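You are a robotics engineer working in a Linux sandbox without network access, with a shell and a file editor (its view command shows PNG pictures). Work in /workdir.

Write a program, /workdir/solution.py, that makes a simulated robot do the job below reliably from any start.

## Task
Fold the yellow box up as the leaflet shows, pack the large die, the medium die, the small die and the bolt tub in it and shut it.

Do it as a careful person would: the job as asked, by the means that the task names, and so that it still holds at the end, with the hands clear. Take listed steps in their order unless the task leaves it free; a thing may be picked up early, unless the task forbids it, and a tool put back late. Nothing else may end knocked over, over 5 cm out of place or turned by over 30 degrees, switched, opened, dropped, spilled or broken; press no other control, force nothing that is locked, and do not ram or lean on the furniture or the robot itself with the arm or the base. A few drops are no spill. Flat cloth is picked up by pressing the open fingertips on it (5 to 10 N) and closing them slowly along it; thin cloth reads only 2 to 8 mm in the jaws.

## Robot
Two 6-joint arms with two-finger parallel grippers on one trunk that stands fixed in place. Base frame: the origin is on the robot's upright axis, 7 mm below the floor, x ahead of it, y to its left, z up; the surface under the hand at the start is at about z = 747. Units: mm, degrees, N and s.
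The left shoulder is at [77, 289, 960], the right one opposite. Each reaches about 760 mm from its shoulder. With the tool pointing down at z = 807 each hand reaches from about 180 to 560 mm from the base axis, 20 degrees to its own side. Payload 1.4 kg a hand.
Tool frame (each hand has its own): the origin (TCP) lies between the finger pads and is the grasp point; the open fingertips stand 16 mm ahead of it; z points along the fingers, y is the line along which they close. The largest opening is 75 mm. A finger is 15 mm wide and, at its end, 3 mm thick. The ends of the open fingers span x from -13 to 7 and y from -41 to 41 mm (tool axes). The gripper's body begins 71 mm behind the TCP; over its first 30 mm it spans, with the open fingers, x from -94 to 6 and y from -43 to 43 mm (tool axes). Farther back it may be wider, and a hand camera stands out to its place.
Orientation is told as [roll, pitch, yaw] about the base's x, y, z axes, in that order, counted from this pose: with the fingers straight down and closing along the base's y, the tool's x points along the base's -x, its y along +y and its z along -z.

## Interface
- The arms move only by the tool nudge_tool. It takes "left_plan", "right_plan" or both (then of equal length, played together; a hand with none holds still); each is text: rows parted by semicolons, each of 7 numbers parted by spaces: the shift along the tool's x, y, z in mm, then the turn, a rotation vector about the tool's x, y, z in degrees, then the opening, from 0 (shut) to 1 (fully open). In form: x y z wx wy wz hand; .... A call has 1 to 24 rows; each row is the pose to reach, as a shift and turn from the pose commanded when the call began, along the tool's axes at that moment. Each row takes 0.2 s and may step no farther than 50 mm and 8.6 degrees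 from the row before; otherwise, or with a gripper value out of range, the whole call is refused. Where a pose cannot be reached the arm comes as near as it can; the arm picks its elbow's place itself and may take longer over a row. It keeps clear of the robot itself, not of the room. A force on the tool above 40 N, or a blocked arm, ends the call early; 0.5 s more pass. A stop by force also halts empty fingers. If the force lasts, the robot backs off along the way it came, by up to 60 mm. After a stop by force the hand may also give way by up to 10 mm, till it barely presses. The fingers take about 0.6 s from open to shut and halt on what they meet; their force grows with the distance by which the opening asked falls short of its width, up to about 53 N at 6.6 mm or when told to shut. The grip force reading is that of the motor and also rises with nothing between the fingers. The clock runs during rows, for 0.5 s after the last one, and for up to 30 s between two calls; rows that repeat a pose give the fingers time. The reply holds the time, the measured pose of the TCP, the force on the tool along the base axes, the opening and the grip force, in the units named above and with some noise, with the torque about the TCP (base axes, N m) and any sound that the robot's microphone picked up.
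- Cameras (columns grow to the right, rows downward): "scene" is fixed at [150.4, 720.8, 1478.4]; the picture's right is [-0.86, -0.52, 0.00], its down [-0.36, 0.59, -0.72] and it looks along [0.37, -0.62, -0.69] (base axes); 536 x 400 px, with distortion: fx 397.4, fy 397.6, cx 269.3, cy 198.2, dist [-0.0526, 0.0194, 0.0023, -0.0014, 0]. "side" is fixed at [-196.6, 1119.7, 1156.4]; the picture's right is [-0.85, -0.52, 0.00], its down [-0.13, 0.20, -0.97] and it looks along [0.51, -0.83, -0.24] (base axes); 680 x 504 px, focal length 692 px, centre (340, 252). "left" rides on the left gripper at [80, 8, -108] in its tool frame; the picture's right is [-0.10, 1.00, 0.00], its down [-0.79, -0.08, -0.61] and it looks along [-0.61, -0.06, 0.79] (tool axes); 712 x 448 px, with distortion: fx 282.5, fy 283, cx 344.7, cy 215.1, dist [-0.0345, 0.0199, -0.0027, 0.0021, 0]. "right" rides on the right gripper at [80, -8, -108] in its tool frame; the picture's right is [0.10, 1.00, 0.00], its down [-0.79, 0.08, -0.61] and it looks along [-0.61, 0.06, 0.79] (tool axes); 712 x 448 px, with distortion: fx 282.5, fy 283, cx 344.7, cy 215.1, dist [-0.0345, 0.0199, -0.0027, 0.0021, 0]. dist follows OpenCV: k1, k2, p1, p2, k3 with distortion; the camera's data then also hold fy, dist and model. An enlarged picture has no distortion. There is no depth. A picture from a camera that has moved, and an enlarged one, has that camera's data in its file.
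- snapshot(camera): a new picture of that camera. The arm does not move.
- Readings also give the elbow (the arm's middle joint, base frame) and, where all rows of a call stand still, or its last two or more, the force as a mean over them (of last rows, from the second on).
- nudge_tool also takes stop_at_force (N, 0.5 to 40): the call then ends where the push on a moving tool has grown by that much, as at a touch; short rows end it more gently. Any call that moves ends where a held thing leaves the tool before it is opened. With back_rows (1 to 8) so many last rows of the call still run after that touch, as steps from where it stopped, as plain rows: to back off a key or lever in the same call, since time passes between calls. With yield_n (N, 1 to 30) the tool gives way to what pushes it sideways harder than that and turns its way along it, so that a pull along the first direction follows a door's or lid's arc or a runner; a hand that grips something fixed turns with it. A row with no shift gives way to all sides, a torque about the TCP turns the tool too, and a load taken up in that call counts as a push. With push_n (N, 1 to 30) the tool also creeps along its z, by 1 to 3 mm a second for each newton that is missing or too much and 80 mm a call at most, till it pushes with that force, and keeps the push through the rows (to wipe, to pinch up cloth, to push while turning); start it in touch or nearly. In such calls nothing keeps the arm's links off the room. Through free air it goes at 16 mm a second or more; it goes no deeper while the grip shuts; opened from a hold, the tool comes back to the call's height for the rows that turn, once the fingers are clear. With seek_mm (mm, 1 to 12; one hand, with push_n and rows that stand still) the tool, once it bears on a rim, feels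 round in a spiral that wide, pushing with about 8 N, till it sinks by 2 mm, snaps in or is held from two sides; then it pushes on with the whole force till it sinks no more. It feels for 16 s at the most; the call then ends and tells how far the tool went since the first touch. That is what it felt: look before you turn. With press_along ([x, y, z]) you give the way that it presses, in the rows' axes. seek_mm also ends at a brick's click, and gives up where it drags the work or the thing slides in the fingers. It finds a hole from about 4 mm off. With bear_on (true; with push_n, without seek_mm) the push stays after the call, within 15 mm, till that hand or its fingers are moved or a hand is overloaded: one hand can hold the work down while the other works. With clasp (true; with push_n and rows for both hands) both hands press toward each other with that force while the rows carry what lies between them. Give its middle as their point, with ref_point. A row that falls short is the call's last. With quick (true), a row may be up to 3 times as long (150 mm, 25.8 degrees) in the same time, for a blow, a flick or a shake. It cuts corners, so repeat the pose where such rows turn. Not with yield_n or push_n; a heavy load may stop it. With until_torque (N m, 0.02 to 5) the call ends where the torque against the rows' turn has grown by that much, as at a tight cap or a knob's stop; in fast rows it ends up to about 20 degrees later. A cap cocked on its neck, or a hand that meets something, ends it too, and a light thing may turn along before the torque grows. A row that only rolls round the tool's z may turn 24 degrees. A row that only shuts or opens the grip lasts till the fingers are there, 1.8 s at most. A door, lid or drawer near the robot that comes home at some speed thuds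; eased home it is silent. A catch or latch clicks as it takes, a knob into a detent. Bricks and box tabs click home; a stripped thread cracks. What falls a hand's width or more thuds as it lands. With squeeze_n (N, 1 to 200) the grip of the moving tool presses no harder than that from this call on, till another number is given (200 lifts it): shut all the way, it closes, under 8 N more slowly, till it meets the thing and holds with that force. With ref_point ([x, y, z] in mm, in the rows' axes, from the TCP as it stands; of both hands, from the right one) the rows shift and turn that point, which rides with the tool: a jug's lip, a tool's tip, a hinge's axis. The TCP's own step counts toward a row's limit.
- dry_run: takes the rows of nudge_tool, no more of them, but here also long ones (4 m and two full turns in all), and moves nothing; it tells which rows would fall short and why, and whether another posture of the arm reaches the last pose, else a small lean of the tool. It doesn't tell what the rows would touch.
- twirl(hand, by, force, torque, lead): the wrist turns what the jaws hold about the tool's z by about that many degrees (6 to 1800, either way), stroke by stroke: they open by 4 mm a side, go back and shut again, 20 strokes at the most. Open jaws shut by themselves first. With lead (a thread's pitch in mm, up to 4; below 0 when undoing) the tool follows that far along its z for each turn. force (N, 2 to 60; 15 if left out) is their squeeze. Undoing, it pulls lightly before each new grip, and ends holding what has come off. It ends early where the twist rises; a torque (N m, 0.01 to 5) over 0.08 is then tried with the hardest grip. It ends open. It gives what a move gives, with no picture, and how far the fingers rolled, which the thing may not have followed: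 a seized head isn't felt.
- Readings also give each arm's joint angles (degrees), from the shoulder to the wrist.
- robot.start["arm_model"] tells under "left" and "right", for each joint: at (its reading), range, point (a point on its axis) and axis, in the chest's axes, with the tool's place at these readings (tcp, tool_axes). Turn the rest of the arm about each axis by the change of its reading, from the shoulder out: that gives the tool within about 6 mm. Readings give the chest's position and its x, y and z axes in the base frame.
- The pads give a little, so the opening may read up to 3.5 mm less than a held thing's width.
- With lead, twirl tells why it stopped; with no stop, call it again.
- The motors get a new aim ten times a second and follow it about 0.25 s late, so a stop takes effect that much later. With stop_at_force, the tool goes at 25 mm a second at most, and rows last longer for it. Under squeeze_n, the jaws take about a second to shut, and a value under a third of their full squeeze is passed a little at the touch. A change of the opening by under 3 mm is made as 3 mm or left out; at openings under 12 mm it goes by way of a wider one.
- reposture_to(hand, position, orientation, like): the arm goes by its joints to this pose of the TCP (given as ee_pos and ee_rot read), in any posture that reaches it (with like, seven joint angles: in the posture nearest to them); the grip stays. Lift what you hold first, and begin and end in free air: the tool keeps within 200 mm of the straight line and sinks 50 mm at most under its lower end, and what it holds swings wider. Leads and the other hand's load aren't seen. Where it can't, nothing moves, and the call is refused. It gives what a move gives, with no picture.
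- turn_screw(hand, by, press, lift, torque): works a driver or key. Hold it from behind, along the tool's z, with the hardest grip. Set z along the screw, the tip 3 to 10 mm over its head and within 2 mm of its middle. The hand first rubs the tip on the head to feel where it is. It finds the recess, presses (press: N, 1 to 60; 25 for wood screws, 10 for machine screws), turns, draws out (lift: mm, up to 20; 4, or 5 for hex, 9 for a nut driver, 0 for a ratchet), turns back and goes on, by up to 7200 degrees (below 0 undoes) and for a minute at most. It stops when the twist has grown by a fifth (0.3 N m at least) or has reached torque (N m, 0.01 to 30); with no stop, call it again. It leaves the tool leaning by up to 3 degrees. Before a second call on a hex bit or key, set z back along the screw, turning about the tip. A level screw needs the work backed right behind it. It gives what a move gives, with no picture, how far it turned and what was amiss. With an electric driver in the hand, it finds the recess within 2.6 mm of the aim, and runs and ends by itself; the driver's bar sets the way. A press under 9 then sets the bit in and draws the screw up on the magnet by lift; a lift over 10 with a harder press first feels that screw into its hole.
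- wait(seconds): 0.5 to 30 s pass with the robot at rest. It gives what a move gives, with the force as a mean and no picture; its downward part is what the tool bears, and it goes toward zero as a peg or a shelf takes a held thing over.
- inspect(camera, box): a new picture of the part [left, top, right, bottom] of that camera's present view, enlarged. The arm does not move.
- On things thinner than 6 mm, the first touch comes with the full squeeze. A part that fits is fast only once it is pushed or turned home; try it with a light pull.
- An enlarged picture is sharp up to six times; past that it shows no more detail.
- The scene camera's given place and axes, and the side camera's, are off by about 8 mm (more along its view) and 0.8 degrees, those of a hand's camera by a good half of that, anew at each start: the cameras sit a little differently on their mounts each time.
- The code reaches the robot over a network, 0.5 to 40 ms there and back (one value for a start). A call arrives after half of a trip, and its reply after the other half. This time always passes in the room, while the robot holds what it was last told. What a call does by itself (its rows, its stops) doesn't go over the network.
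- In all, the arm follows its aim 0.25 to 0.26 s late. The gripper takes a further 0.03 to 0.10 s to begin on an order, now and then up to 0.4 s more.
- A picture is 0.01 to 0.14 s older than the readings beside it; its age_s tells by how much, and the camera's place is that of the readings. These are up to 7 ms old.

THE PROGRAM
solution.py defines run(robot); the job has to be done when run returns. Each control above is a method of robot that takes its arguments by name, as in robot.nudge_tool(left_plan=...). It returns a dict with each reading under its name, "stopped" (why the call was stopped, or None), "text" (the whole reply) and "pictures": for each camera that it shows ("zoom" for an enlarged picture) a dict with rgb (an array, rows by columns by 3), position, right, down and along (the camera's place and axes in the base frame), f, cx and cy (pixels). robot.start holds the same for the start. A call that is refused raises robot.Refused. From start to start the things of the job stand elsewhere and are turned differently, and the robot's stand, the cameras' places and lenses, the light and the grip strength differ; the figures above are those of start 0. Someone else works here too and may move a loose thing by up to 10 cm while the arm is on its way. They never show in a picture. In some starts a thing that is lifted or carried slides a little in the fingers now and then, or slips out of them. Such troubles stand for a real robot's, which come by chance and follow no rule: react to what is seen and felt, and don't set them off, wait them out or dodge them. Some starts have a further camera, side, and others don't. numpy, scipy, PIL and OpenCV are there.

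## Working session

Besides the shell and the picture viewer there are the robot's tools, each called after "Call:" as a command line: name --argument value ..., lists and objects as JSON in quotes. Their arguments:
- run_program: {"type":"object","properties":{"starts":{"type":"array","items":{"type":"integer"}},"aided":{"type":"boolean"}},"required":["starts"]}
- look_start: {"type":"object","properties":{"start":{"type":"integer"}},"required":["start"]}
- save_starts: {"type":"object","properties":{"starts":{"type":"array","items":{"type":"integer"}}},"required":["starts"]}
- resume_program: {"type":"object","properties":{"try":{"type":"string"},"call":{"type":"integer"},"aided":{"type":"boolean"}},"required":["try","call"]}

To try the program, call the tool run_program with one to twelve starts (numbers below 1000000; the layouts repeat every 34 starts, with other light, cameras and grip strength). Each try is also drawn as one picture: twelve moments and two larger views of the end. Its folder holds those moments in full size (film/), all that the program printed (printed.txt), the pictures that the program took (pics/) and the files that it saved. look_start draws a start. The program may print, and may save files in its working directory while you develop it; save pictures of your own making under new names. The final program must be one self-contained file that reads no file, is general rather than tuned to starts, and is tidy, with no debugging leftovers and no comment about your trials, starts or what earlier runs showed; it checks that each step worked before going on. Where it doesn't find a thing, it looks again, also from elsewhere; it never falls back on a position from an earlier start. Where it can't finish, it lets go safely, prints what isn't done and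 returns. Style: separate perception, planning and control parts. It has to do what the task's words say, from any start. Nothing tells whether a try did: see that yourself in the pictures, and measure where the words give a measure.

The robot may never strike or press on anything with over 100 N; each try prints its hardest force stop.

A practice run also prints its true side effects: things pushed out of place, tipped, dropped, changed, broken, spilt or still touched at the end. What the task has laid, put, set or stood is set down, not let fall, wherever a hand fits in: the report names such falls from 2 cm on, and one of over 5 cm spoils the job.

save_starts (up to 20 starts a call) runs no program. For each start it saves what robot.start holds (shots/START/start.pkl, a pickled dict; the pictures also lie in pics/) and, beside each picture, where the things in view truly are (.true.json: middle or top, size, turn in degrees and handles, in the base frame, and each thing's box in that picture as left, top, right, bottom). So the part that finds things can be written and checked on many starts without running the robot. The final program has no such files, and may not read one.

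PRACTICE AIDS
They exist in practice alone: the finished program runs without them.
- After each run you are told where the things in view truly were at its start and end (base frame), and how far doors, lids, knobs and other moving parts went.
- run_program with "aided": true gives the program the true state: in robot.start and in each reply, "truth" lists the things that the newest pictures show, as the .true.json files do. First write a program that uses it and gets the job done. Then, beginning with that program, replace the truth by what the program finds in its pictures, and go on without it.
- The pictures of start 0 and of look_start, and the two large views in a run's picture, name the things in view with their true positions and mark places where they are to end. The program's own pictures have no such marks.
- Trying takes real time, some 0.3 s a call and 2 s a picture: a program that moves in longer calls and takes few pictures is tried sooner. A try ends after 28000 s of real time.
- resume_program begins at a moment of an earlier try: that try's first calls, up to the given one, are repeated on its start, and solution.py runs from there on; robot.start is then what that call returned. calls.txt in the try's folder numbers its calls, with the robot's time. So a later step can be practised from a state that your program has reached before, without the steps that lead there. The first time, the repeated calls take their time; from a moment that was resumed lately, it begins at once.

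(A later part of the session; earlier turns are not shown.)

```bash
cd /workdir && wc -l src/* && cat src/folding.py src/job.py
```

```text
     1 src/ORDER
   184 src/bench.py
   126 src/blank.py
    57 src/calib.py
    66 src/cam.py
   191 src/ctl.py
   175 src/folding.py
    87 src/items.py
   159 src/job.py
   176 src/kin.py
   100 src/packing.py
    53 src/percept.py
   110 src/plan.py
    83 src/shape.py
    60 src/table.py
   136 src/track.py
   350 src/ways.py
  2114 total
PRESS = 24.0


def span(length, foothold, angle, lean):
    """Jaw width that holds a panel at an angle while the inner fingertip stands at the foothold inside its crease."""
    if angle <= 90 + lean:
        return foothold * cosd(lean) + length * cosd(angle - lean) + CARD / 2
    return foothold * cosd(lean) - (foothold * sind(lean) * sind(angle - 90 - lean) - CARD / 2) / cosd(angle - 90 - lean)


def bend(bench, way, goal, most_lean=35.0):
    """Bends a panel up with one hand: one fingertip pins the card inside the crease, the other draws the rim up and over."""
    rig, arm, hinge = bench.rig, way.arm, way.hinge.on(bench.box)
    length, angle = LENGTHS[hinge.name], max(bench.box.folds[hinge.name], 0)
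    rim, rise = length * cosd(angle) + CARD / 2, length * sind(angle)
    flat = rise < 4
    foothold = min(20 if flat else FOOTHOLDS[hinge.name], JAWS - rim - 8)
    width = min(JAWS, foothold + rim + (7 if flat else 12))

    def stand(lean, width, height=CARD / 2, press=PRESS, **more):
        return hinge.step((-foothold, height), lean, width, -1, (0, -press), **more)

    def inner_share():
        force = hinge.frame[:3, :3].T @ arm.force
        return 0.5 + (hinge.frame[:3, 1] @ arm.torque * 1000 + TIP[2] * force[0]) / max(force[2], 8) / arm.opening

    lean, low = (-7, width * sind(7) - CARD / 2) if flat else (np.interp(angle, [5, 20, 60, 90], [-1, 1, 2, 15]), -1)
    bench.travel(arm, stand(lean, width, rise + 30).T, width)
    rig.go({arm: stand(lean, width, low + max(10, rise + 5), 0)}, 120)
    rig.settle(arm, tolerance=2, rounds=2)
    rig.go({arm: [stand(lean, width, low + 8, 0), stand(lean, width, low - 1, 0, speed=25),
                  stand(lean, width, low, bearing=1 if flat else -1, speed=25)]}, 70)
    for lean in np.arange(-5, 2, 0.7) if flat else ():
        rig.go({arm: stand(lean, width, bearing=0)})
        if inner_share() > 0.4:
            break
    rig.go({arm: [stand(lean - 0.3, width - less, jaws=max(0, foothold + rim - 14), bearing=-0.3) for less in (2, 4, 6, 7, 7, 7)]},
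           squeeze_n=13)
    bite, least, path = max(CARD / 2, length * sind(angle - lean) - foothold * sind(lean)), 0, []
    for lean in np.linspace(lean, most_lean, 8)[1:]:
        lifted = (bite + foothold * sind(lean)) / length
        least = max(0, span(length, foothold, min(goal, 160), lean))
        width = max(least, span(length, foothold, lean + (np.degrees(np.arcsin(lifted)) if lifted < 0.85 else 90), lean))
        path.append(stand(lean, width, jaws=max(least - 4 * (lifted < 0.7), width - 10)))
    if lifted > 0.7:
        path += [stand(lean, narrower) for narrower in np.linspace(width, least, 6)[1:]]
    rig.go({arm: path}, 60)
    reached = goal if lifted > 0.7 else lean + np.degrees(np.arcsin(lifted))
    if reached > 160 and arm.opening < least + 5:
        rig.go({arm: [stand(20, 18), stand(6, 18, bearing=0), stand(6, 18, bearing=0), stand(25, 18)]}, 70)
        lean = 25
    easing = [stand(lean, wider, press=press, jaws=wider + 3)
              for wider, press in zip(np.linspace(arm.opening, 72, 6), np.linspace(PRESS, 0, 6))]
    rig.go({arm: easing + [stand(lean, JAWS, 20, 0), stand(0, JAWS, length + 15, 0)]}, 90, squeeze_n=200)
    bench.box = bench.box.folded({hinge.name: max(angle, springs_back_to(reached))})
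    bench.observe([arm], {hinge.name: (angle - 10, 110)})


def turn_ear(bench, way, name):
    """Takes an ear by its faces and turns it in against its wall."""
    rig, arm, box = bench.rig, way.arm, bench.box
    start, side = box.folds[name], box.folds[PANELS[name][0]]
    heading = start + way.lead

    def grip(angle):
        return box.pose @ ear_grip(name, np.interp(angle, [start, start + 50], [side, 89]), angle, heading, way.flip)

    width = 30 + way.lead / 3
    bench.travel(arm, above(grip(start), 36), width)
    rig.settle(arm, tolerance=2)
    rig.go({arm: grip(start)}, 50)
    rig.go({arm: [Step(grip(heading), 4), Step(grip(heading), 0), grip(heading), grip(heading)]}, 40, squeeze_n=20)
    rest = max(heading, min(way.goal, springs_back_to(way.goal) + 16))
    rig.go({arm: [grip(angle) for angle in np.linspace(heading, way.goal, 14)[1:]]}, 100)
    rig.go({arm: [grip(angle) for angle in np.linspace(way.goal, rest, 6)[1:]]
            + [Step(grip(rest), wider) for wider in (10, 20, 30)] + [above(grip(rest), 45)]}, 90, squeeze_n=200)
    bench.box = box.folded({name: springs_back_to(way.goal)})
    bench.observe([arm], {name: (start - 20, 115)})


def on_inner_wall(front, roll, along=35.0):
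    """A place on the inner wall's outer face, seen from the front wall's crease."""
    return WALL * ray(front) + 6.8 * ray(front + roll / 2) + along * ray(front + roll) - 2.5 * ray(front + roll + 90)


def roll_front(bench, way):
    """One fingertip raises the front wall and rolls the inner wall over the ears, while the other backs the front wall."""
    rig, arm, hinge, folds = bench.rig, way.arm, way.hinge.on(bench.box), bench.box.folds
    front, roll = folds["front"], folds["top"] + folds["inner"]
    touch = on_inner_wall(front, roll, 39)
    bench.travel(arm, hinge.hand(touch + [25, 50], -40), 0)
    rig.go({arm: hinge.hand(touch + [22, 0], -40)}, 80)
    rig.settle(arm, tolerance=2)
    stages = [(25, roll + 25, -40, 0, (-2, 1)), (48, roll + 35, -40, 30, (-2, 0)), (70, 72, -40, 44, (-2, -1)),
              (85, 85, -32, 44, (-2, -3)), (89, 110, -10, 43, (-1, -5)), (90, 140, 0, 38, (0, -5))]
    rig.go({arm: [hinge.hand(touch, -40)] + [hinge.step(on_inner_wall(a, max(b, roll)), lean, width, -1, force)
                                             for a, b, lean, width, force in stages if a > front]}, 45)
    bench.note("rolled", arm)
    rig.go({arm: [hinge.step((-3.4, 10), 0, width) for width in (30, 16, 8, 0, 0)]}, 30)
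    bench.note("pinched", arm)
    rig.go({arm: [hinge.step((-3.4, 10), lean, 0, force=(0, -down)) for lean, down in ((-15, 5), (0, 15), (10, 20))]}, 40)
    bench.note("rocked", arm)
    rig.go({arm: [hinge.step((-3.4, 10), 0, width) for width in (9, 13, 30, 30)] + [hinge.step((-3.4, 70), 0, 30)]}, 60)
    bench.note("released", arm)
    rig.go({arm: [hinge.step((-6, 70), 0, 0), hinge.step((-6, 60), 0, 0)]}, 40)
    rig.settle(arm)
    rig.go({arm: [hinge.step((-6, 50), 0, 0, force=(0, -down)) for down in (5, 18, 30, 30)]}, 20)
    bench.note("pressed", arm)
    rig.go({arm: [hinge.step((-6, 52), 0, 0), hinge.step((-6, 80), 0, 0)]}, 60)
    bench.box = bench.box.folded(dict.fromkeys(("front", "top", "inner", "near_side", "far_side", "near_front_ear", "far_front_ear"), 90))
    bench.observe([arm], {"front": (20, 92), "inner": (0, 110)})


def lift_lid(bench, way, goal=62.0):
    """Takes the flap by its faces and lifts the lid and the back wall off the table."""
    rig, arm, box = bench.rig, way.arm, bench.box
    start, rest = box.folds["back"], springs_back_to(goal)
    bench.travel(arm, flap_grip(way.hinge, box, start, 60), 30)
    rig.settle(arm, tolerance=2)
    rig.go({arm: flap_grip(way.hinge, box, start)}, 50)
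    rig.set_grip({arm: 0}, squeeze_n=25)
    rig.go({arm: [flap_grip(way.hinge, box, back) for back in np.linspace(start, goal, 8)[1:]]}, 80)
    bench.note("lifted", arm)
    rig.go({arm: [flap_grip(way.hinge, box, back) for back in np.linspace(goal, rest, 4)[1:]]
            + [Step(flap_grip(way.hinge, box, rest), width) for width in (10, 20, 30)] + [flap_grip(way.hinge, box, rest, 70)]},
           80, squeeze_n=200)
    bench.box = box.folded({"back": rest - 8})
    bench.observe([arm], {"back": (0, 60), "lid": (-15, 45), "flap": (20, 90)})


def on_lid(hinge, back, lid, along, lean=-40, press=0):
    """The waypoint with shut fingers on the lid's outer face, so far from its crease."""
    return hinge.step(under_lid(back, lid, along), lean, 4, -1, (0, -press), jaws=0)


def raise_back_wall(bench, way):
    """Shut fingers behind the lid push till the back wall stands. Gives their path, the lid's angle and their place on it."""
    hinge, back, lid = way.hinge.on(bench.box), bench.box.folds["back"], bench.box.folds["lid"]
    along, give = (108, 25) if lid < 22 else (25, 4)
    touch = under_lid(back, lid, along)
    outside = np.array([max(under_lid(back, lid, LID)[0], touch[0]) + 30, touch[1] - 6])
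    bench.travel(way.arm, hinge.hand(outside + [10, 50], -40), 0)
    arc = [on_lid(hinge, back + share * (92 - back), lid + share * give, along) for share in np.linspace(0, 1, 8)]
    bench.rig.go({way.arm: [hinge.hand(outside, -40)] + arc}, 60)
    return arc, lid + give, along


def push_lid_up(bench, way):
    """Creases the back wall, so that the lid stays up."""
    arc = raise_back_wall(bench, way)[0]
    bench.note("pushed", way.arm)
    bench.rig.go({way.arm: arc[:1:-1] + [way.hinge.on(bench.box).hand(under_lid(40, 0, LID + 25), -40)]}, 90)
    bench.box = bench.box.folded({"back": 45})
    bench.observe([way.arm], {"back": (10, 80), "lid": (-15, 45)})


def relocate(bench, way, target):
    """Carries the box by a wall, or draws the flat blank along under the fingertips."""
    rig, arm, start = bench.rig, way.arm, bench.box.pose
    hold, hover = way.keys
    bench.make_way(arm, np.array([start @ hold, target @ hold]))
    bench.travel(arm, start @ hover, way.opening)
    rig.settle(arm, tolerance=2)
    rig.go({arm: start @ hold}, 60)
    stops = [blend(start, target, share) @ hold for share in np.linspace(0, 1, 5)]
    if way.grips:
        rig.set_grip({arm: 0}, squeeze_n=28)
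        rig.go({arm: [above(T, 7) for T in stops]}, 70, squeeze_n=200)
        rig.settle(arm, tolerance=3)
    else:
        pull = unit(target[:3, 3] - start[:3, 3]) * 3.5
        rig.go({arm: [Step(stops[0], force=(0, 0, -8), speed=25)] + [Step(T, force=pull - [0, 0, 8]) for T in stops[1:]]}, 50)
    bench.box = bench.box.moved(target)
    rig.go({arm: [Step(stops[-1], speed=30)] + [Step(stops[-1], way.opening)] * 3 + [target @ hover]}, 80)
    bench.observe([arm])
COST_LIMITS = (7, 15, 40)


class Task:
    """One step of the job: the least angles that it has to leave, the plans by which it can be done, and the move that does it."""

    def __init__(self, label, least, plans, act, tries):
        self.label, self.least, self.plans, self.act, self.tries, self.leeway = label, least, plans, act, tries, 0

    def done(self, folds):
        """A crease that has been folded far enough, or as far as it will go, may sag a little."""
        lack = max(angle - folds[name] for name, angle in self.least.items())
        if lack < 0 or not self.tries:
            self.leeway = 9
        return lack < self.leeway


def folding_stages(bench):
    """The leaflet's steps in their order; the tasks within a stage may be done in any order."""
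    arms, rig = bench.rig.arms, bench.rig

    def crease(name, goal, enough):
        return Task(name, {name: enough}, lambda folds: [[bending(arms, name)]],
                    lambda way: bend(bench, way, goal), 7)

    def ear(name, enough):
        return Task(name, {name: enough}, lambda folds: ear_plans(arms, name, folds[name]),
                    lambda way: turn_ear(bench, way, name), 6)

    return [
        [crease("near_side", 155, 74), crease("far_side", 155, 74)],
        [ear("near_front_ear", 78), ear("far_front_ear", 78), ear("near_back_ear", 84), ear("far_back_ear", 84)],
        [crease("top", 80, 19)],
        [Task("front", {"front": 84, "inner": 80},
              lambda folds: [[front_rolling(rig.right)]], lambda way: roll_front(bench, way), 1)],
        [crease("near_wing", 180, 90), crease("far_wing", 180, 90), crease("flap", 108, 50)],
        [Task("lid", {"back": 14}, lambda folds: [[lid_lifting(arms)]], lambda way: lift_lid(bench, way), 2)],
        [Task("back", {"back": 34}, lambda folds: [[lid_pushing(rig.left)]], lambda way: push_lid_up(bench, way), 2)],
    ]


def perform(bench, task, way, pin):
    """Does one move, with the other hand pinning the box or out of the way."""
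    helper = bench.other(way.arm)
    task.tries -= 1
    if pin is None:
        bench.make_way(way.arm, bench.box.pose @ way.keys)
    else:
        bench.pin(helper, bench.box.pose @ pin)
        bench.observe()
    task.act(way)
    bench.unpin()


def bring_in_reach(bench, choices, later=()):
    """Clears the table and shifts the box till one of some tasks is in reach, each given by its plans.

    Gives the number of the easiest, its way and its pin."""
    room, arms = bench.room, bench.rig.arms
    for _ in range(8):
        options = [(k, *best_start(room, bench.box, plans, arms)) for k, plans in enumerate(choices)]
        *best, cost = min(options, key=lambda option: option[-1])
        for limit in COST_LIMITS:
            if cost < limit:
                return best
            if berth := best_berth(room, bench.box, arms, choices, later, limit):
                relocate(bench, *berth)
                break
            if limit > COST_LIMITS[0] and (item := item_in_the_way(room, bench.box, arms, choices, limit)):
                set_aside(bench, item)
                break
        else:
            break
    raise GiveUp("the box cannot be brought within reach")


def persist(bench, step, tries):
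    """Repeats a step till it tells that nothing is left to do; after a hindrance the hands let go and all is looked at anew."""
    hindered = False
    for _ in range(tries):
        try:
            if hindered:
                bench.let_go()
                bench.observe()
                if lost := [item for item in bench.room.items if item.place is None]:
                    bench.find(lost)
            hindered = False
            if step():
                return True
        except Hindered as trouble:
            print("Trying again:", trouble)
            hindered = True
    return False


def fold_next(bench, stage, later):
    """Does one move for the easiest open task of a stage; tells whether the cameras show none to be open."""
    folds = bench.box.folds
    left = [task for task in stage if not task.done(folds)]
    for task in left:
        if not task.tries:
            raise GiveUp(f"the {task.label} does not fold")
    if left:
        k, way, pin = bring_in_reach(bench, *([task.plans(folds) for task in tasks] for tasks in (left, later)))
        perform(bench, left[k], way, pin)
    return not left


def last_moves(rig):
    return [lid_lowering(rig.left), flap_tucking(rig.right), stowing(rig.right)]


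def pack_next(bench):
    """Packs the first item that is not in the box; tells whether a last look shows them all in it."""
    left = [item for item in bench.room.items if not is_packed(bench.box, item)]
    if len(left) == len(bench.room.items):
        bring_in_reach(bench, [[last_moves(bench.rig)]])
    if left:
        pack(bench, left[0])
    else:
        bench.find(bench.room.items)
    bench.observe([bench.rig.right])
    return not left and all(is_packed(bench.box, item) for item in bench.room.items)


def shut_next(bench):
    """Shuts the lid unless the cameras show it shut, and tells whether they do."""
    if not is_shut(bench.box):
        shut_lid(bench, *(best_way(bench.room, bench.box, move, bench.rig.arms)[0] for move in last_moves(bench.rig)[:2]))
    return is_shut(bench.box)


def is_shut(box):
    return box.folds["back"] > 82 and box.folds["back"] + box.folds["lid"] > 175


def do_job(bench):
    bench.survey()
    stages = folding_stages(bench)
    for k, stage in enumerate(stages):
        if not persist(bench, partial(fold_next, bench, stage, sum(stages[k + 1:], [])), 12 * len(stage)):
            raise GiveUp("the box is not folded up")
    if not persist(bench, partial(pack_next, bench), 20):
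        raise GiveUp("the box is not packed")
    if not persist(bench, partial(shut_next, bench), 4):
        raise GiveUp("the lid does not stay shut")


def run(robot):
    bench = Bench(robot)
    try:
        do_job(bench)
        print("The box is folded, packed and shut.")
    except (GiveUp, Hindered, robot.Refused) as trouble:
        print("Not done:", trouble)
        bench.let_go()
    for arm in bench.rig.arms:
        with suppress(Hindered, robot.Refused):
            bench.park(arm)
```

```bash
cd /workdir && cat src/ways.py src/blank.py
```

```text
LENGTHS = {"near_side": 48.2, "far_side": 48.2, "near_wing": 40.1, "far_wing": 40.1, "flap": 40.0, "top": 53.1}
FOOTHOLDS = {**{name: length + 5 for name, length in LENGTHS.items()}, "top": 28.0}
WALL, LID = 48.1, 133.1
EAR_GOAL = 174.0


def ray(degrees):
    return np.array([cosd(degrees), sind(degrees)])


class Way:
    """A way for an arm to do a move: tool poses in the box frame that it has to reach, and places that it presses on."""

    def __init__(self, arm, keys=(), opening=JAWS, cost=0.0, presses=((0, 0, 0),), **details):
        self.arm, self.keys, self.opening, self.cost, self.presses = arm, np.array(keys), opening, cost, np.array(presses)
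        self.__dict__.update(details)


class Hinge:
    """The plane across a crease, with places as (outward, up) from the crease, and a hand whose jaws close in it."""

    def __init__(self, name, along, flip, slant, box=Box(np.eye(4))):
        parent, point, axis, _ = PANELS[name]
        axis = np.array([*axis, 0.0])
        axes = np.array([np.cross([0, 0, 1], axis), -axis, [0, 0, 1]]).T
        self.frame = box.panels[parent] @ pose(axes, [*point, CARD / 2] + np.abs(axis) * along)
        self.name, self.along, self.flip, self.slant = name, along, flip, slant

    def on(self, box):
        return Hinge(self.name, self.along, self.flip, self.slant, box)

    def hand(self, place, lean, outward=0.0):
        """The tool pose that leans inward so much and has the point so far outward of its fingertips' middle at a place."""
        closing = np.array([cosd(lean), 0, sind(lean)])
        y, z = self.flip * closing, rot(closing, self.slant) @ [closing[2], 0, -closing[0]]
        tips = np.array([place[0], 0, place[1] + 6 * abs(sind(self.slant))]) - outward * closing
        return self.frame @ poses_of(np.array([np.cross(y, z), y, z]).T, tips)

    def step(self, place, lean, width, finger=0, force=(0, 0), bearing=None, jaws=None, speed=None):
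        """A waypoint with the inner (-1) or outer (1) fingertip at a place; that one, or the bearing one, exerts a force."""
        at = TIP + [0, self.flip * (finger if bearing is None else bearing) * width / 2, 0]
        return Step(self.hand(place, lean, finger * width / 2), width if jaws is None else jaws,
                    self.frame[:3, :3] @ [force[0], 0, force[1]], speed, at)

    def point(self, outward):
        return apply(self.frame, (outward, 0, 0))

    def place_of(self, arm, finger=0):
        """Where a fingertip is, and the hand's lean."""
        T = inv(self.frame) @ arm.pose
        place = apply(T, TIP + [0, self.flip * finger * arm.opening / 2, 0])
        return place[[0, 2]], np.degrees(np.arctan2(self.flip * T[2, 1], self.flip * T[0, 1]))


def hinges(name, alongs, slants):
    """The hinges at these places along a crease, the first being the best, each with its cost."""
    return [(Hinge(name, along, flip, slant), abs(along - alongs[0]) / 100 + (slant / 15) ** 2)
            for along, flip, slant in product(alongs, (1, -1), slants)]


class Move:
    """The ways to do one move, and where the other hand may pin the box meanwhile, with the shapes that the box takes."""

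    def __init__(self, ways, pins=(), shapes=({},)):
        self.ways, self.pins, self.shapes = ways, pins, shapes


def bending(arms, name):
    length, ways = LENGTHS[name], []
    keys = [((-15, 50), 0, -37), ((-15, 0), -7, -37), ((-20, 0), 35, -30), ((-FOOTHOLDS[name], 0), 35, -30)]
    for hinge, cost in hinges(name, (200, 184, 216) if "wing" in name else (16, -16) if name == "top" else (0, -40, 40),
                              (0, -10, 10, -20, 20)):
        poses = [hinge.hand(*key) for key in keys]
        between_ears = poses[0][0, 0] * hinge.along > 0
        if name != "top" or between_ears:
            ways += [Way(arm, poses, JAWS, cost, [hinge.point(-20), hinge.point(length + 4)], hinge=hinge) for arm in arms]
    return Move(ways)


def springs_back_to(angle):
    return 0.61 * angle - 8


def ear_grip(name, side, angle, heading, flip):
    """The tool pose in the box frame with the jaws round an ear from above; they may be turned farther than the ear."""
    wall = PANELS[name][0]
    across, along = np.sign(PANELS[wall][1][0]), np.sign(PANELS[name][1][1])
    x, z = np.array([0, flip * along, 0]), np.array([-across, 0, 0])
    ear, jaws = panel_poses({wall: side, name: angle})[name], panel_poses({wall: 89, name: max(angle, heading)})[name]
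    return poses_of(jaws[:3, :3] @ np.array([x, np.cross(z, x), z]).T, apply(ear, (across * 114.5, along * 109, CARD / 2)),
                    TIP - [3, 0, 0])


def ear_turning(arms, name, start, goal):
    ways = []
    for flip, lead in product((1, -1), (0, 24, 48)):
        first = ear_grip(name, 76, start, start + lead, flip)
        keys = [above(first, 45), first] + [ear_grip(name, 89, angle, 0, flip) for angle in np.arange(goal, start + lead, -24)]
        ways += [Way(arm, keys, 20, (lead / 40) ** 2, flip=flip, lead=lead, goal=goal) for arm in arms]
    return Move(ways, [(x, y, 0) for x in (-55, 0, 55) for y in (-152, 0, 160, 225)])


def ear_plans(arms, name, start):
    """An ear is turned in one go, or in two with a new grip between them."""
    return [[ear_turning(arms, name, start, EAR_GOAL)]] + [
        [ear_turning(arms, name, start, goal), ear_turning(arms, name, springs_back_to(goal), EAR_GOAL)]
        for goal in (102, 126, 150) if springs_back_to(goal) > start + 12]


def front_rolling(arm):
    keys = [((110, 70), -40), ((110, 15), -40), ((-35, 62), -35, -21), ((-3, 10), -15), ((-3, 10), 10), ((-3, 70), 0)]
    ways = [Way(arm, [hinge.hand(*key) for key in keys], 42, cost, hinge=hinge)
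            for hinge, cost in hinges("front", (0, -25, 25), (0, -10, 10, -20, 20))]
    pins = [(x, y, cost) for x in (-45, 0, 45) for y, cost in ((15, 0), (42, 0), (100, 5))] + [(0, 58, 0)]
    return Move(ways, pins, [{"front": 90, "top": angle} for angle in (60, 90, 120)])


def flap_grip(hinge, box, back, height=22):
    """The tool pose that holds the flap by its faces with the back wall raised so far; the flap gives a little."""
    flap = box.folds["flap"] - back / 3
    return hinge.on(box.folded({"back": back})).hand(height * ray(flap), flap - 90)


def lid_lifting(arms):
    box = Box(np.eye(4), {"flap": 58})
    ways = [Way(arm, [flap_grip(hinge, box, *key) for key in ((0, 60), (0, 22), (30, 22), (62, 22), (25, 70))], 30, cost, hinge=hinge)
            for hinge, cost in hinges("flap", (0, -40, 40), (0, -12, 12, -24, 24)) for arm in arms]
    return Move(ways, [(x, y, 0) for x in (-45, 0, 45) for y in (-35, -10)], [{"back": 62, "lid": 20}])


def under_lid(back, lid, along):
    """The place on the lid's outer face so far from its crease, seen from the back wall's crease."""
    return WALL * ray(back) + along * ray(back + lid) - CARD / 2 * ray(back + lid + 90)


def lid_pushing(arm):
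    keys = [((200, 130), -40), (under_lid(25, 0, 130), -40), (under_lid(55, 15, 110), -40), (under_lid(90, 25, 105), -40)]
    ways = [Way(arm, [hinge.hand(*key) for key in keys], 0, cost, hinge=hinge)
            for hinge, cost in hinges("back", (0, -35, 35), (0, -12, 12, -24, 24))]
    return Move(ways, [(x, y, 0) for x in (-45, 0, 45) for y in (-30, -10)], [{"back": 90, "lid": lid} for lid in (0, 25)])


def lid_lowering(arm):
    keys = [((160, 105), -40), ((170, 150), -40), (under_lid(70, 15, 105), -40), (under_lid(90, 66, 95), -35), (under_lid(90, 92, 100), -35)]
    return Move([Way(arm, [hinge.hand(*key) for key in keys], 0, cost, hinge=hinge)
                 for hinge, cost in hinges("back", (0, -25, 25), (0, -12, 12, -24, 24))])


def flap_tucking(arm):
    return Move([Way(arm, [hinge.hand(place, -40) for place in ((58, 100), (-22, 72), (-14, 56))], 0, cost, hinge=hinge)
                 for hinge, cost in hinges("front", (0, -25, 25), (0, -12, 12, -24, 24))])


HAND_CORNERS = np.array([[80, 0, -120, 17], [-80, -40, -65, 18], [-80, 40, -65, 18], [-10, -50, -50, 12], [-10, 50, -50, 12],
                         [0, -38, 12, 4], [0, 38, 12, 4], [-43, 0, -175, 28]], float)


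def carrying(arms, box):
    """Ways to take the box elsewhere: by a standing wall or, while it has none, by drawing it along under the fingertips."""
    ways = []
    walls = ["front"] if box.folds["front"] > 80 else []
    for name in walls + [side for side in ("near_side", "far_side") if box.folds[side] > 60]:
        wall = box.folds[name]
        for (hinge, cost), arm in product(hinges(name, (0, -35, 35), (0, -15, 15, -30, 30)), arms):
            keys = [hinge.hand(height * ray(wall) - [3.4 * (name == "front"), 0], wall - 90) for height in (24, 70)]
            ways.append(Way(arm, keys, 35, cost / 2, grips=True))
    return Move(ways or [Way(arm, [poses_of(R, (0, 40, height)) for height in (CARD, 50)], 60, (tilt / 20) ** 2, grips=False)
                         for R, tilt in zip(ATTITUDES, TILTS) if abs(R[2, 1]) < 0.01 and tilt <= 30 for arm in arms])


def placed(poses, points):
    """These points as each of the poses carries them."""
    return np.asarray(points) @ np.swapaxes(poses[..., :3, :3], -1, -2) + poses[..., None, :3, 3]


def rough_cost(room, arm, poses):
    """Cost of tool poses, with only the hand's corners checked for room."""
    corners = placed(poses, HAND_CORNERS[:, :3]), HAND_CORNERS[:, 3]
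    return strain(arm, arm.angles(poses)) + shortfall(trunk_clearance(corners), 24, 10) + shortfall(room.clearance(corners), 16, 7)


class Estimates:
    """Quick estimates of what the ways to do a move cost with the box at each of many poses."""

    def __init__(self, room, box_poses):
        self.room, self.box_poses, self.known = room, box_poses, {}

    def of_pose(self, arm, key):
        label = (arm.hand, key.round(2).tobytes())
        if label not in self.known:
            self.known[label] = rough_cost(self.room, arm, self.box_poses @ key)
        return self.known[label]

    def of_way(self, way):
        overhang = np.minimum(shortfall(self.room.support(placed(self.box_poses, way.presses)), 18, 8), [60, 4][:len(way.presses)])
        return way.cost + np.max([self.of_pose(way.arm, key) for key in way.keys], 0) + overhang.sum(1)

    def of_move(self, move):
        return np.array([self.of_way(way) for way in move.ways])

    def of_task(self, plans):
        return np.min([sum(self.of_move(move).min(0) + 0.5 for move in plan) for plan in plans], 0)


def best_pin(room, box, move, way, arm):
    """The tool pose in the box frame in which an arm best pins the box while the other works that way, and its cost."""
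    pins = np.array(move.pins, float)
    tips = np.c_[pins[:, :2], np.full(len(pins), CARD)] + np.abs(ATTITUDES[::2, None, 2, :1]) * [0, 0, 6]
    poses = poses_of(ATTITUDES[::2, None], tips).reshape(-1, 4, 4)
    q = arm.angles(box.pose @ poses)
    cost = ((TILTS[::2, None] / 30) ** 2 + pins[:, 2]).ravel() + shortfall(room.support(apply(box.pose, tip_of(poses))), 25, 8)
    hovers = box.pose @ poses @ pose(p=(0, 0, -60))
    cost += np.maximum(rough_cost(room, arm, box.pose @ poses), rough_cost(room, arm, hovers))
    work = way.arm.angles(box.pose @ way.keys)
    kept = np.argsort(cost)[:1200]
    kept = kept[cost[kept] < cost.min() + 12]
    (centres, radii), (work_centres, work_radii) = arm_balls(arm, q[kept], 0), arm_balls(way.arm, work, way.opening)
    gaps = clearance((centres[:, ::3], radii[::3]), (work_centres[:, ::3], work_radii[::3]))
    for shape in move.shapes:
        cost[kept] += shortfall(box.folded(shape).clearance((centres[:, :64:3], radii[:64:3])), 14, 5)
    kept = kept[np.argsort(cost[kept] + shortfall(gaps, 85, 25))[:40]]
    cost = cost[kept] + shortfall(arm_clearance(arm, q[kept], 0, way.arm, work, way.opening), 62, 20)
    return poses[kept[cost.argmin()]], cost.min()


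def best_way(room, box, move, arms):
    """The way in which a move is best done with the box where it lies, the other hand's pin if any, and the cost."""
    rough = Estimates(room, box.pose[None]).of_move(move)[:, 0]
    best = (None, None, np.inf)
    for k in np.argsort(rough)[:5]:
        way, pin = move.ways[k], None
        cost = rough[k] + crowding(room, way.arm, way.arm.angles(box.pose @ way.keys), way.opening).max()
        if move.pins and cost < min(best[2] - 1, 100):
            pin, pin_cost = best_pin(room, box, move, way, arms[way.arm is arms[0]])
            cost += pin_cost
        if cost < best[2] and (pin is not None or not move.pins):
            best = (way, pin, cost)
    return best


def best_start(room, box, plans, arms):
    """Of the plans for a task, the way and the pin for the first move of the cheapest, and that plan's cost."""
    estimates, best = Estimates(room, box.pose[None]), (None, None, np.inf)
    for rough, k in sorted((estimates.of_task([plan])[0], k) for k, plan in enumerate(plans)):
        if rough < min(best[2] - 1, 100):
            found = [best_way(room, box, move, arms) for move in plans[k]]
            best = min(best, (*found[0][:2], sum(cost + 0.5 for _, _, cost in found)), key=lambda option: option[2])
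    return best


def berths(room, box, turning):
    """Poses to which the box can be slid past the things on the table, and where the table bears it."""
    yaws = np.arange(-40, 61, 10) if turning else [yaw_of(box.pose)]
    start = np.array([*box.pose[:3, 3], yaw_of(box.pose)])
    ends = np.array(list(product(range(310, 540, 15 if turning else 10), range(-60, 330, 20), [start[2]], yaws)))
    body = apply(inv(box.pose), box.points())[::7]
    bearing = np.array([(0, 0, 0), (0, -60, 0), (30, 170, 0), (70, body[:, 1].min(), 0), (60, body[:, 1].max(), 0)])
    gap_now, support_now = room.distance(apply(box.pose, body)).min(), room.support(apply(box.pose, bearing))
    for share in (1, 0.75, 0.5, 0.25):
        poses = np.array([level_pose(*place) for place in start + share * (ends - start)]).reshape(-1, 4, 4)
        free = room.distance(placed(poses, body)).min(1) >= min(16, gap_now - 3 + 12 * share)
        ends = ends[free & (room.support(placed(poses, bearing)) >= np.minimum([58, 30, 20, 0, 0], support_now - 6)).all(1)]
    return np.array([level_pose(*place) for place in [start, *ends]])


def best_berth(room, box, arms, open_tasks, later_tasks, limit):
    """Where to take the box so that an open task, and as many others as can be, are in reach: pose and way, or None."""
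    carry = carrying(arms, box)
    poses = berths(room, box, carry.ways[0].grips)
    estimates = Estimates(room, poses)
    carries = estimates.of_move(carry)
    carries = carries + carries[:, :1]
    now = np.array([estimates.of_task(plans) for plans in open_tasks])
    total = carries.min(0) / 2 + 2 * np.minimum(now, limit + 3).sum(0) + np.linalg.norm(poses[:, :3, 3] - box.pose[:3, 3], axis=1) / 200
    total += sum(np.minimum(estimates.of_task(plans), limit + 3) for plans in later_tasks) / 2
    total[(now.min(0) > 0.7 * limit) | (carries.min(0) > 2 * limit)] = np.inf
    for _ in range(40):
        k = total.argmin()
        if np.isinf(total[k]):
            return None
        if any(best_start(room, box.moved(poses[k]), open_tasks[j], arms)[2] < 0.8 * limit for j in np.argsort(now[:, k])[:2]):
            return carry.ways[carries[:, k].argmin()], poses[k]
        total[np.linalg.norm(poses[:, :3, 3] - poses[k, :3, 3], axis=1) + 1.5 * np.abs(yaw_of(poses) - yaw_of(poses[k])) < 32] = np.inf
    return None


def item_in_the_way(room, box, arms, open_tasks, limit):
    """The item nearest to the box of the fewest that have to go for an open task to come in reach, or None."""
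    items = sorted(room.items, key=lambda item: np.linalg.norm(box.points() - item.place, axis=1).min())
    cleared = copy(room)
    for gone in [[item] for item in items] + [items[:2], items[:3]]:
        cleared.items = [item for item in items if item not in gone]
        if best_berth(cleared, box, arms, open_tasks, [], limit):
            return gone[0]
    return None


GRIP_TILTS = np.arange(-50, 51, 10)
GRIP_ATTITUDES = np.array([[rot("z", heading) @ rot("y", tilt) @ TOOL_DOWN for heading in range(0, 360, 10)] for tilt in GRIP_TILTS])
GRIP_POINT, GRIP_HEIGHT, GRIP_ROOM, OVER_WALL = np.array([-2.0, 0.0, 6.0]), 19.0, 26.0, 56.0
APPROACH = pose(p=(0, 0, -52))
CORNERS = np.array([(x, y, CARD) for y in (28, -22) for x in (37, -37)])


def grips_at(room, box, arm, item, place, play):
    """Tool poses, by tilt and heading, with the jaws round an item at a place and so much wider than it, and their costs."""
    poses = poses_of(GRIP_ATTITUDES, place + [0, 0, GRIP_HEIGHT], GRIP_POINT)
    q = arm.angles(poses)
    centres, radii = balls = arm_balls(arm, q, 2 * item.radius + play)
    cost = strain(arm, q) + strain(arm, arm.angles(poses @ APPROACH)) + (GRIP_TILTS[:, None] / 20) ** 2
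    cost += shortfall(trunk_clearance(balls), 24, 10) + shortfall((centres[..., 2] - radii)[..., radii > 7].min(-1) - room.level, 18, 6)
    return poses, cost + shortfall(np.minimum(room.clearance(balls, item), box.clearance(balls)), 12, 5)


def best_transfer(room, box, arms, item, places):
    """How best to take an item to one of the places: arm, tool pose at the item, place, tool pose there, and cost."""
    options = []
    for arm in arms:
        grips, grip_costs = grips_at(room, box, arm, item, item.place, GRIP_ROOM)
        for rank, place in enumerate(places):
            releases, costs = grips_at(room, box, arm, item, place, 10)
            costs += strain(arm, arm.angles(above(releases, OVER_WALL)))
            total = grip_costs.min(1) + costs.min(1) + rank
            tilt = total.argmin()
            options.append((arm, grips[tilt, grip_costs[tilt].argmin()], place, releases[tilt, costs[tilt].argmin()], total[tilt]))
    if not options:
        raise GiveUp(f"there is no free place for the {item.name}")
    return min(options, key=lambda option: option[-1])


def free_corners(room, box, item):
    """The places in the box that have room for an item: its corners or, failing those, the roomiest other place."""
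    corners = apply(box.pose, CORNERS)
    others = apply(box.pose, square(48, 4) * [1, 0.6, 1] + [0, 2, CARD])
    corners = corners[room.distance(corners, item) > item.radius + 2]
    return corners if len(corners) else others[[room.distance(others, item).argmax()]]


def free_places(room, box, arm, item):
    """Places on the table, the handiest for an arm first, with room round them."""
    places = room.places(40)[::7]
    from_box = cKDTree(box.points()[:, :2]).query(places[:, :2])[0]
    places = places[(room.distance(places + [0, 0, 10], item) > 55) & (from_box > 75)]
    return places[np.argsort(np.linalg.norm(places - arm.chain.points[0] - [380, 0, 0], axis=1))[:24:3]]


def stowing(arm):
    """Upright ways to reach each corner of the box."""
    return Move([Way(arm, poses_of(R, np.vstack([CORNERS + [0, 0, 8], CORNERS + [0, 0, 8 + OVER_WALL]])), 55)
                 for R in GRIP_ATTITUDES[GRIP_TILTS == 0][0, 9::18]])
CARD = 3.0


def mirrored(half):
    return half + [(-x, y) for x, y in reversed(half)]


def blank_panels():
    """name -> (parent, point on the crease, axis that folds it up, outline), all in the flat blank."""
    panels = {
        "floor": (None, (0, 0), (1, 0), mirrored([(86.5, -71.5), (86.5, 71.5)])),
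        "front": ("floor", (0, -71.5), (-1, 0), mirrored([(88, -119.6), (88, -71.5)])),
        "top": ("front", (0, -119.6), (-1, 0), mirrored([(84, -126.4), (84, -119.6)])),
        "inner": ("top", (0, -126.4), (-1, 0), mirrored([(29.5, -172.7), (32, -175.6), (62.5, -175.6), (65, -172.7),
                                                          (81.1, -172.7), (84, -126.4)])),
        "back": ("floor", (0, 71.5), (1, 0), mirrored([(86.5, 71.5), (86.5, 119.6)])),
        "lid": ("back", (0, 119.6), (1, 0), mirrored([(82.8, 119.6), (82.8, 252.7)])),
        "flap": ("lid", (0, 252.7), (1, 0), mirrored([(77.7, 252.7), (65.6, 292.7)])),
    }
    one_side = {
        "side": ("floor", (86.5, 0), (0, -1), [(86.5, -68.1), (134.7, -68.1), (134.7, 68.1), (86.5, 68.1)]),
        "front_ear": ("side", (0, -68.1), (-1, 0), [(89.5, -128.3), (122.8, -128.3), (132.8, -108.2), (132.8, -68.1),
                                                    (89.5, -68.1)]),
        "back_ear": ("side", (0, 68.1), (1, 0), [(89.5, 68.1), (132.8, 68.1), (132.8, 103.9), (122.7, 123.9),
                                                 (89.5, 123.9)]),
        "wing": ("lid", (82, 0), (0, -1), [(82, 125.5), (90.1, 127.7), (99.2, 133.8), (110.2, 147.3), (122.1, 169.7),
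                                           (122.1, 230.8), (82, 246.4)]),
    }
    for label, s in (("near_", -1), ("far_", 1)):
        for name, (parent, (x, y), (ax, ay), outline) in one_side.items():
            panels[label + name] = (label + parent if parent == "side" else parent, (s * x, y), (ax, s * ay),
                                    [(s * a, b) for a, b in outline][::s])
    return panels


PANELS = blank_panels()
NAMES = list(PANELS)
SLOTS = [[(a, -67.3), (a, -62.8), (b, -62.8), (b, -67.3)] for a, b in ((29, 66), (-66, -29))]


def panel_poses(folds):
    """For each panel, what carries its points from the flat blank to where they are at these fold angles."""
    poses = {}
    for name, (parent, point, axis, _) in PANELS.items():
        R, p = rot([*axis, 0], folds.get(name, 0.0)), np.array([*point, CARD / 2])
        poses[name] = (poses[parent] if parent else np.eye(4)) @ pose(R, p - R @ p)
    return poses


def panel_map():
    """Which panel covers each half millimetre of the flat blank, counted from 1."""
    labels = np.zeros((1000, 600), np.uint8)
    for number, panel in enumerate(PANELS.values(), 1):
        cv2.fillPoly(labels, [np.rint((np.array(panel[3]) + [150, 190]) * 32).astype(np.int32)], number, shift=4)
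    return labels


PANEL_MAP = panel_map()


def panel_at(points):
    """Index of the panel at points of the flat blank; -1 beside it."""
    cells = np.clip(np.rint((points + [150, 190]) * 2), 0, [599, 999]).astype(int)
    return PANEL_MAP[cells[..., 1], cells[..., 0]].astype(int) - 1


def rims(step=3.5):
    """Points along the panels' rims: their panel, the panel beyond them, their place and their outward normal."""
    outlines = list(enumerate(np.array(panel[3]) for panel in PANELS.values())) + [(0, np.array(slot)) for slot in SLOTS]
    found = []
    for k, (index, outline) in enumerate(outlines):
        for a, b in zip(outline, np.roll(outline, -1, 0)):
            length = np.linalg.norm(b - a)
            normal = np.array([b[1] - a[1], a[0] - b[0]]) / length
            for p in a + np.outer(np.arange(2, length - 1.9, step) / length, b - a) if length > 7 else []:
                found.append((index, panel_at(p + normal) if k < len(PANELS) else -1, [*p, CARD / 2], [*normal, 0]))
    return [np.array(column) for column in zip(*found)]


RIM_PANEL, RIM_BEYOND, RIM_POINT, RIM_NORMAL = rims()


def lineage(name):
    return [name] + lineage(PANELS[name][0]) if name else []


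def carried_by(*creases):
    """The panels that move when these creases fold."""
    return [name for name in PANELS if set(creases) & set(lineage(name))]


def panel_points(step=6.0):
    """Points that cover each panel of the flat blank."""
    points = {}
    for name, (_, _, _, outline) in PANELS.items():
        outline = np.array(outline, np.float32)
        xs, ys = (np.linspace(a, b, int((b - a) / step) + 2) for a, b in zip(outline.min(0), outline.max(0)))
        points[name] = np.array([(x, y, CARD / 2) for x in xs for y in ys
                                 if cv2.pointPolygonTest(outline, (float(x), float(y)), True) > -1])
    return points


PANEL_POINTS = panel_points()


class Box:
    """Where the box lies, and the angle of each crease. Its x runs from the near to the far side, its y to the lid."""

    def __init__(self, T, folds=None):
        self.pose, self.folds = T, {**dict.fromkeys(PANELS, 0.0), **(folds or {})}
        self.panels = {name: T @ P for name, P in panel_poses(self.folds).items()}

    def folded(self, folds):
        return Box(self.pose, {**self.folds, **folds})

    def moved(self, T):
        return Box(T, self.folds)

    def points(self, without=()):
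        return np.vstack([apply(T, PANEL_POINTS[name]) for name, T in self.panels.items() if name not in without])

    def clearance(self, balls, without=()):
        """From balls to the parts of the box that stand up."""
        points = self.points(without)
        points = np.vstack([points[points[:, 2] > self.pose[2, 3] + 8], np.zeros(3)])
        return (np.minimum(cKDTree(points).query(balls[0], distance_upper_bound=120)[0], 120) - balls[1]).min(-1)
```

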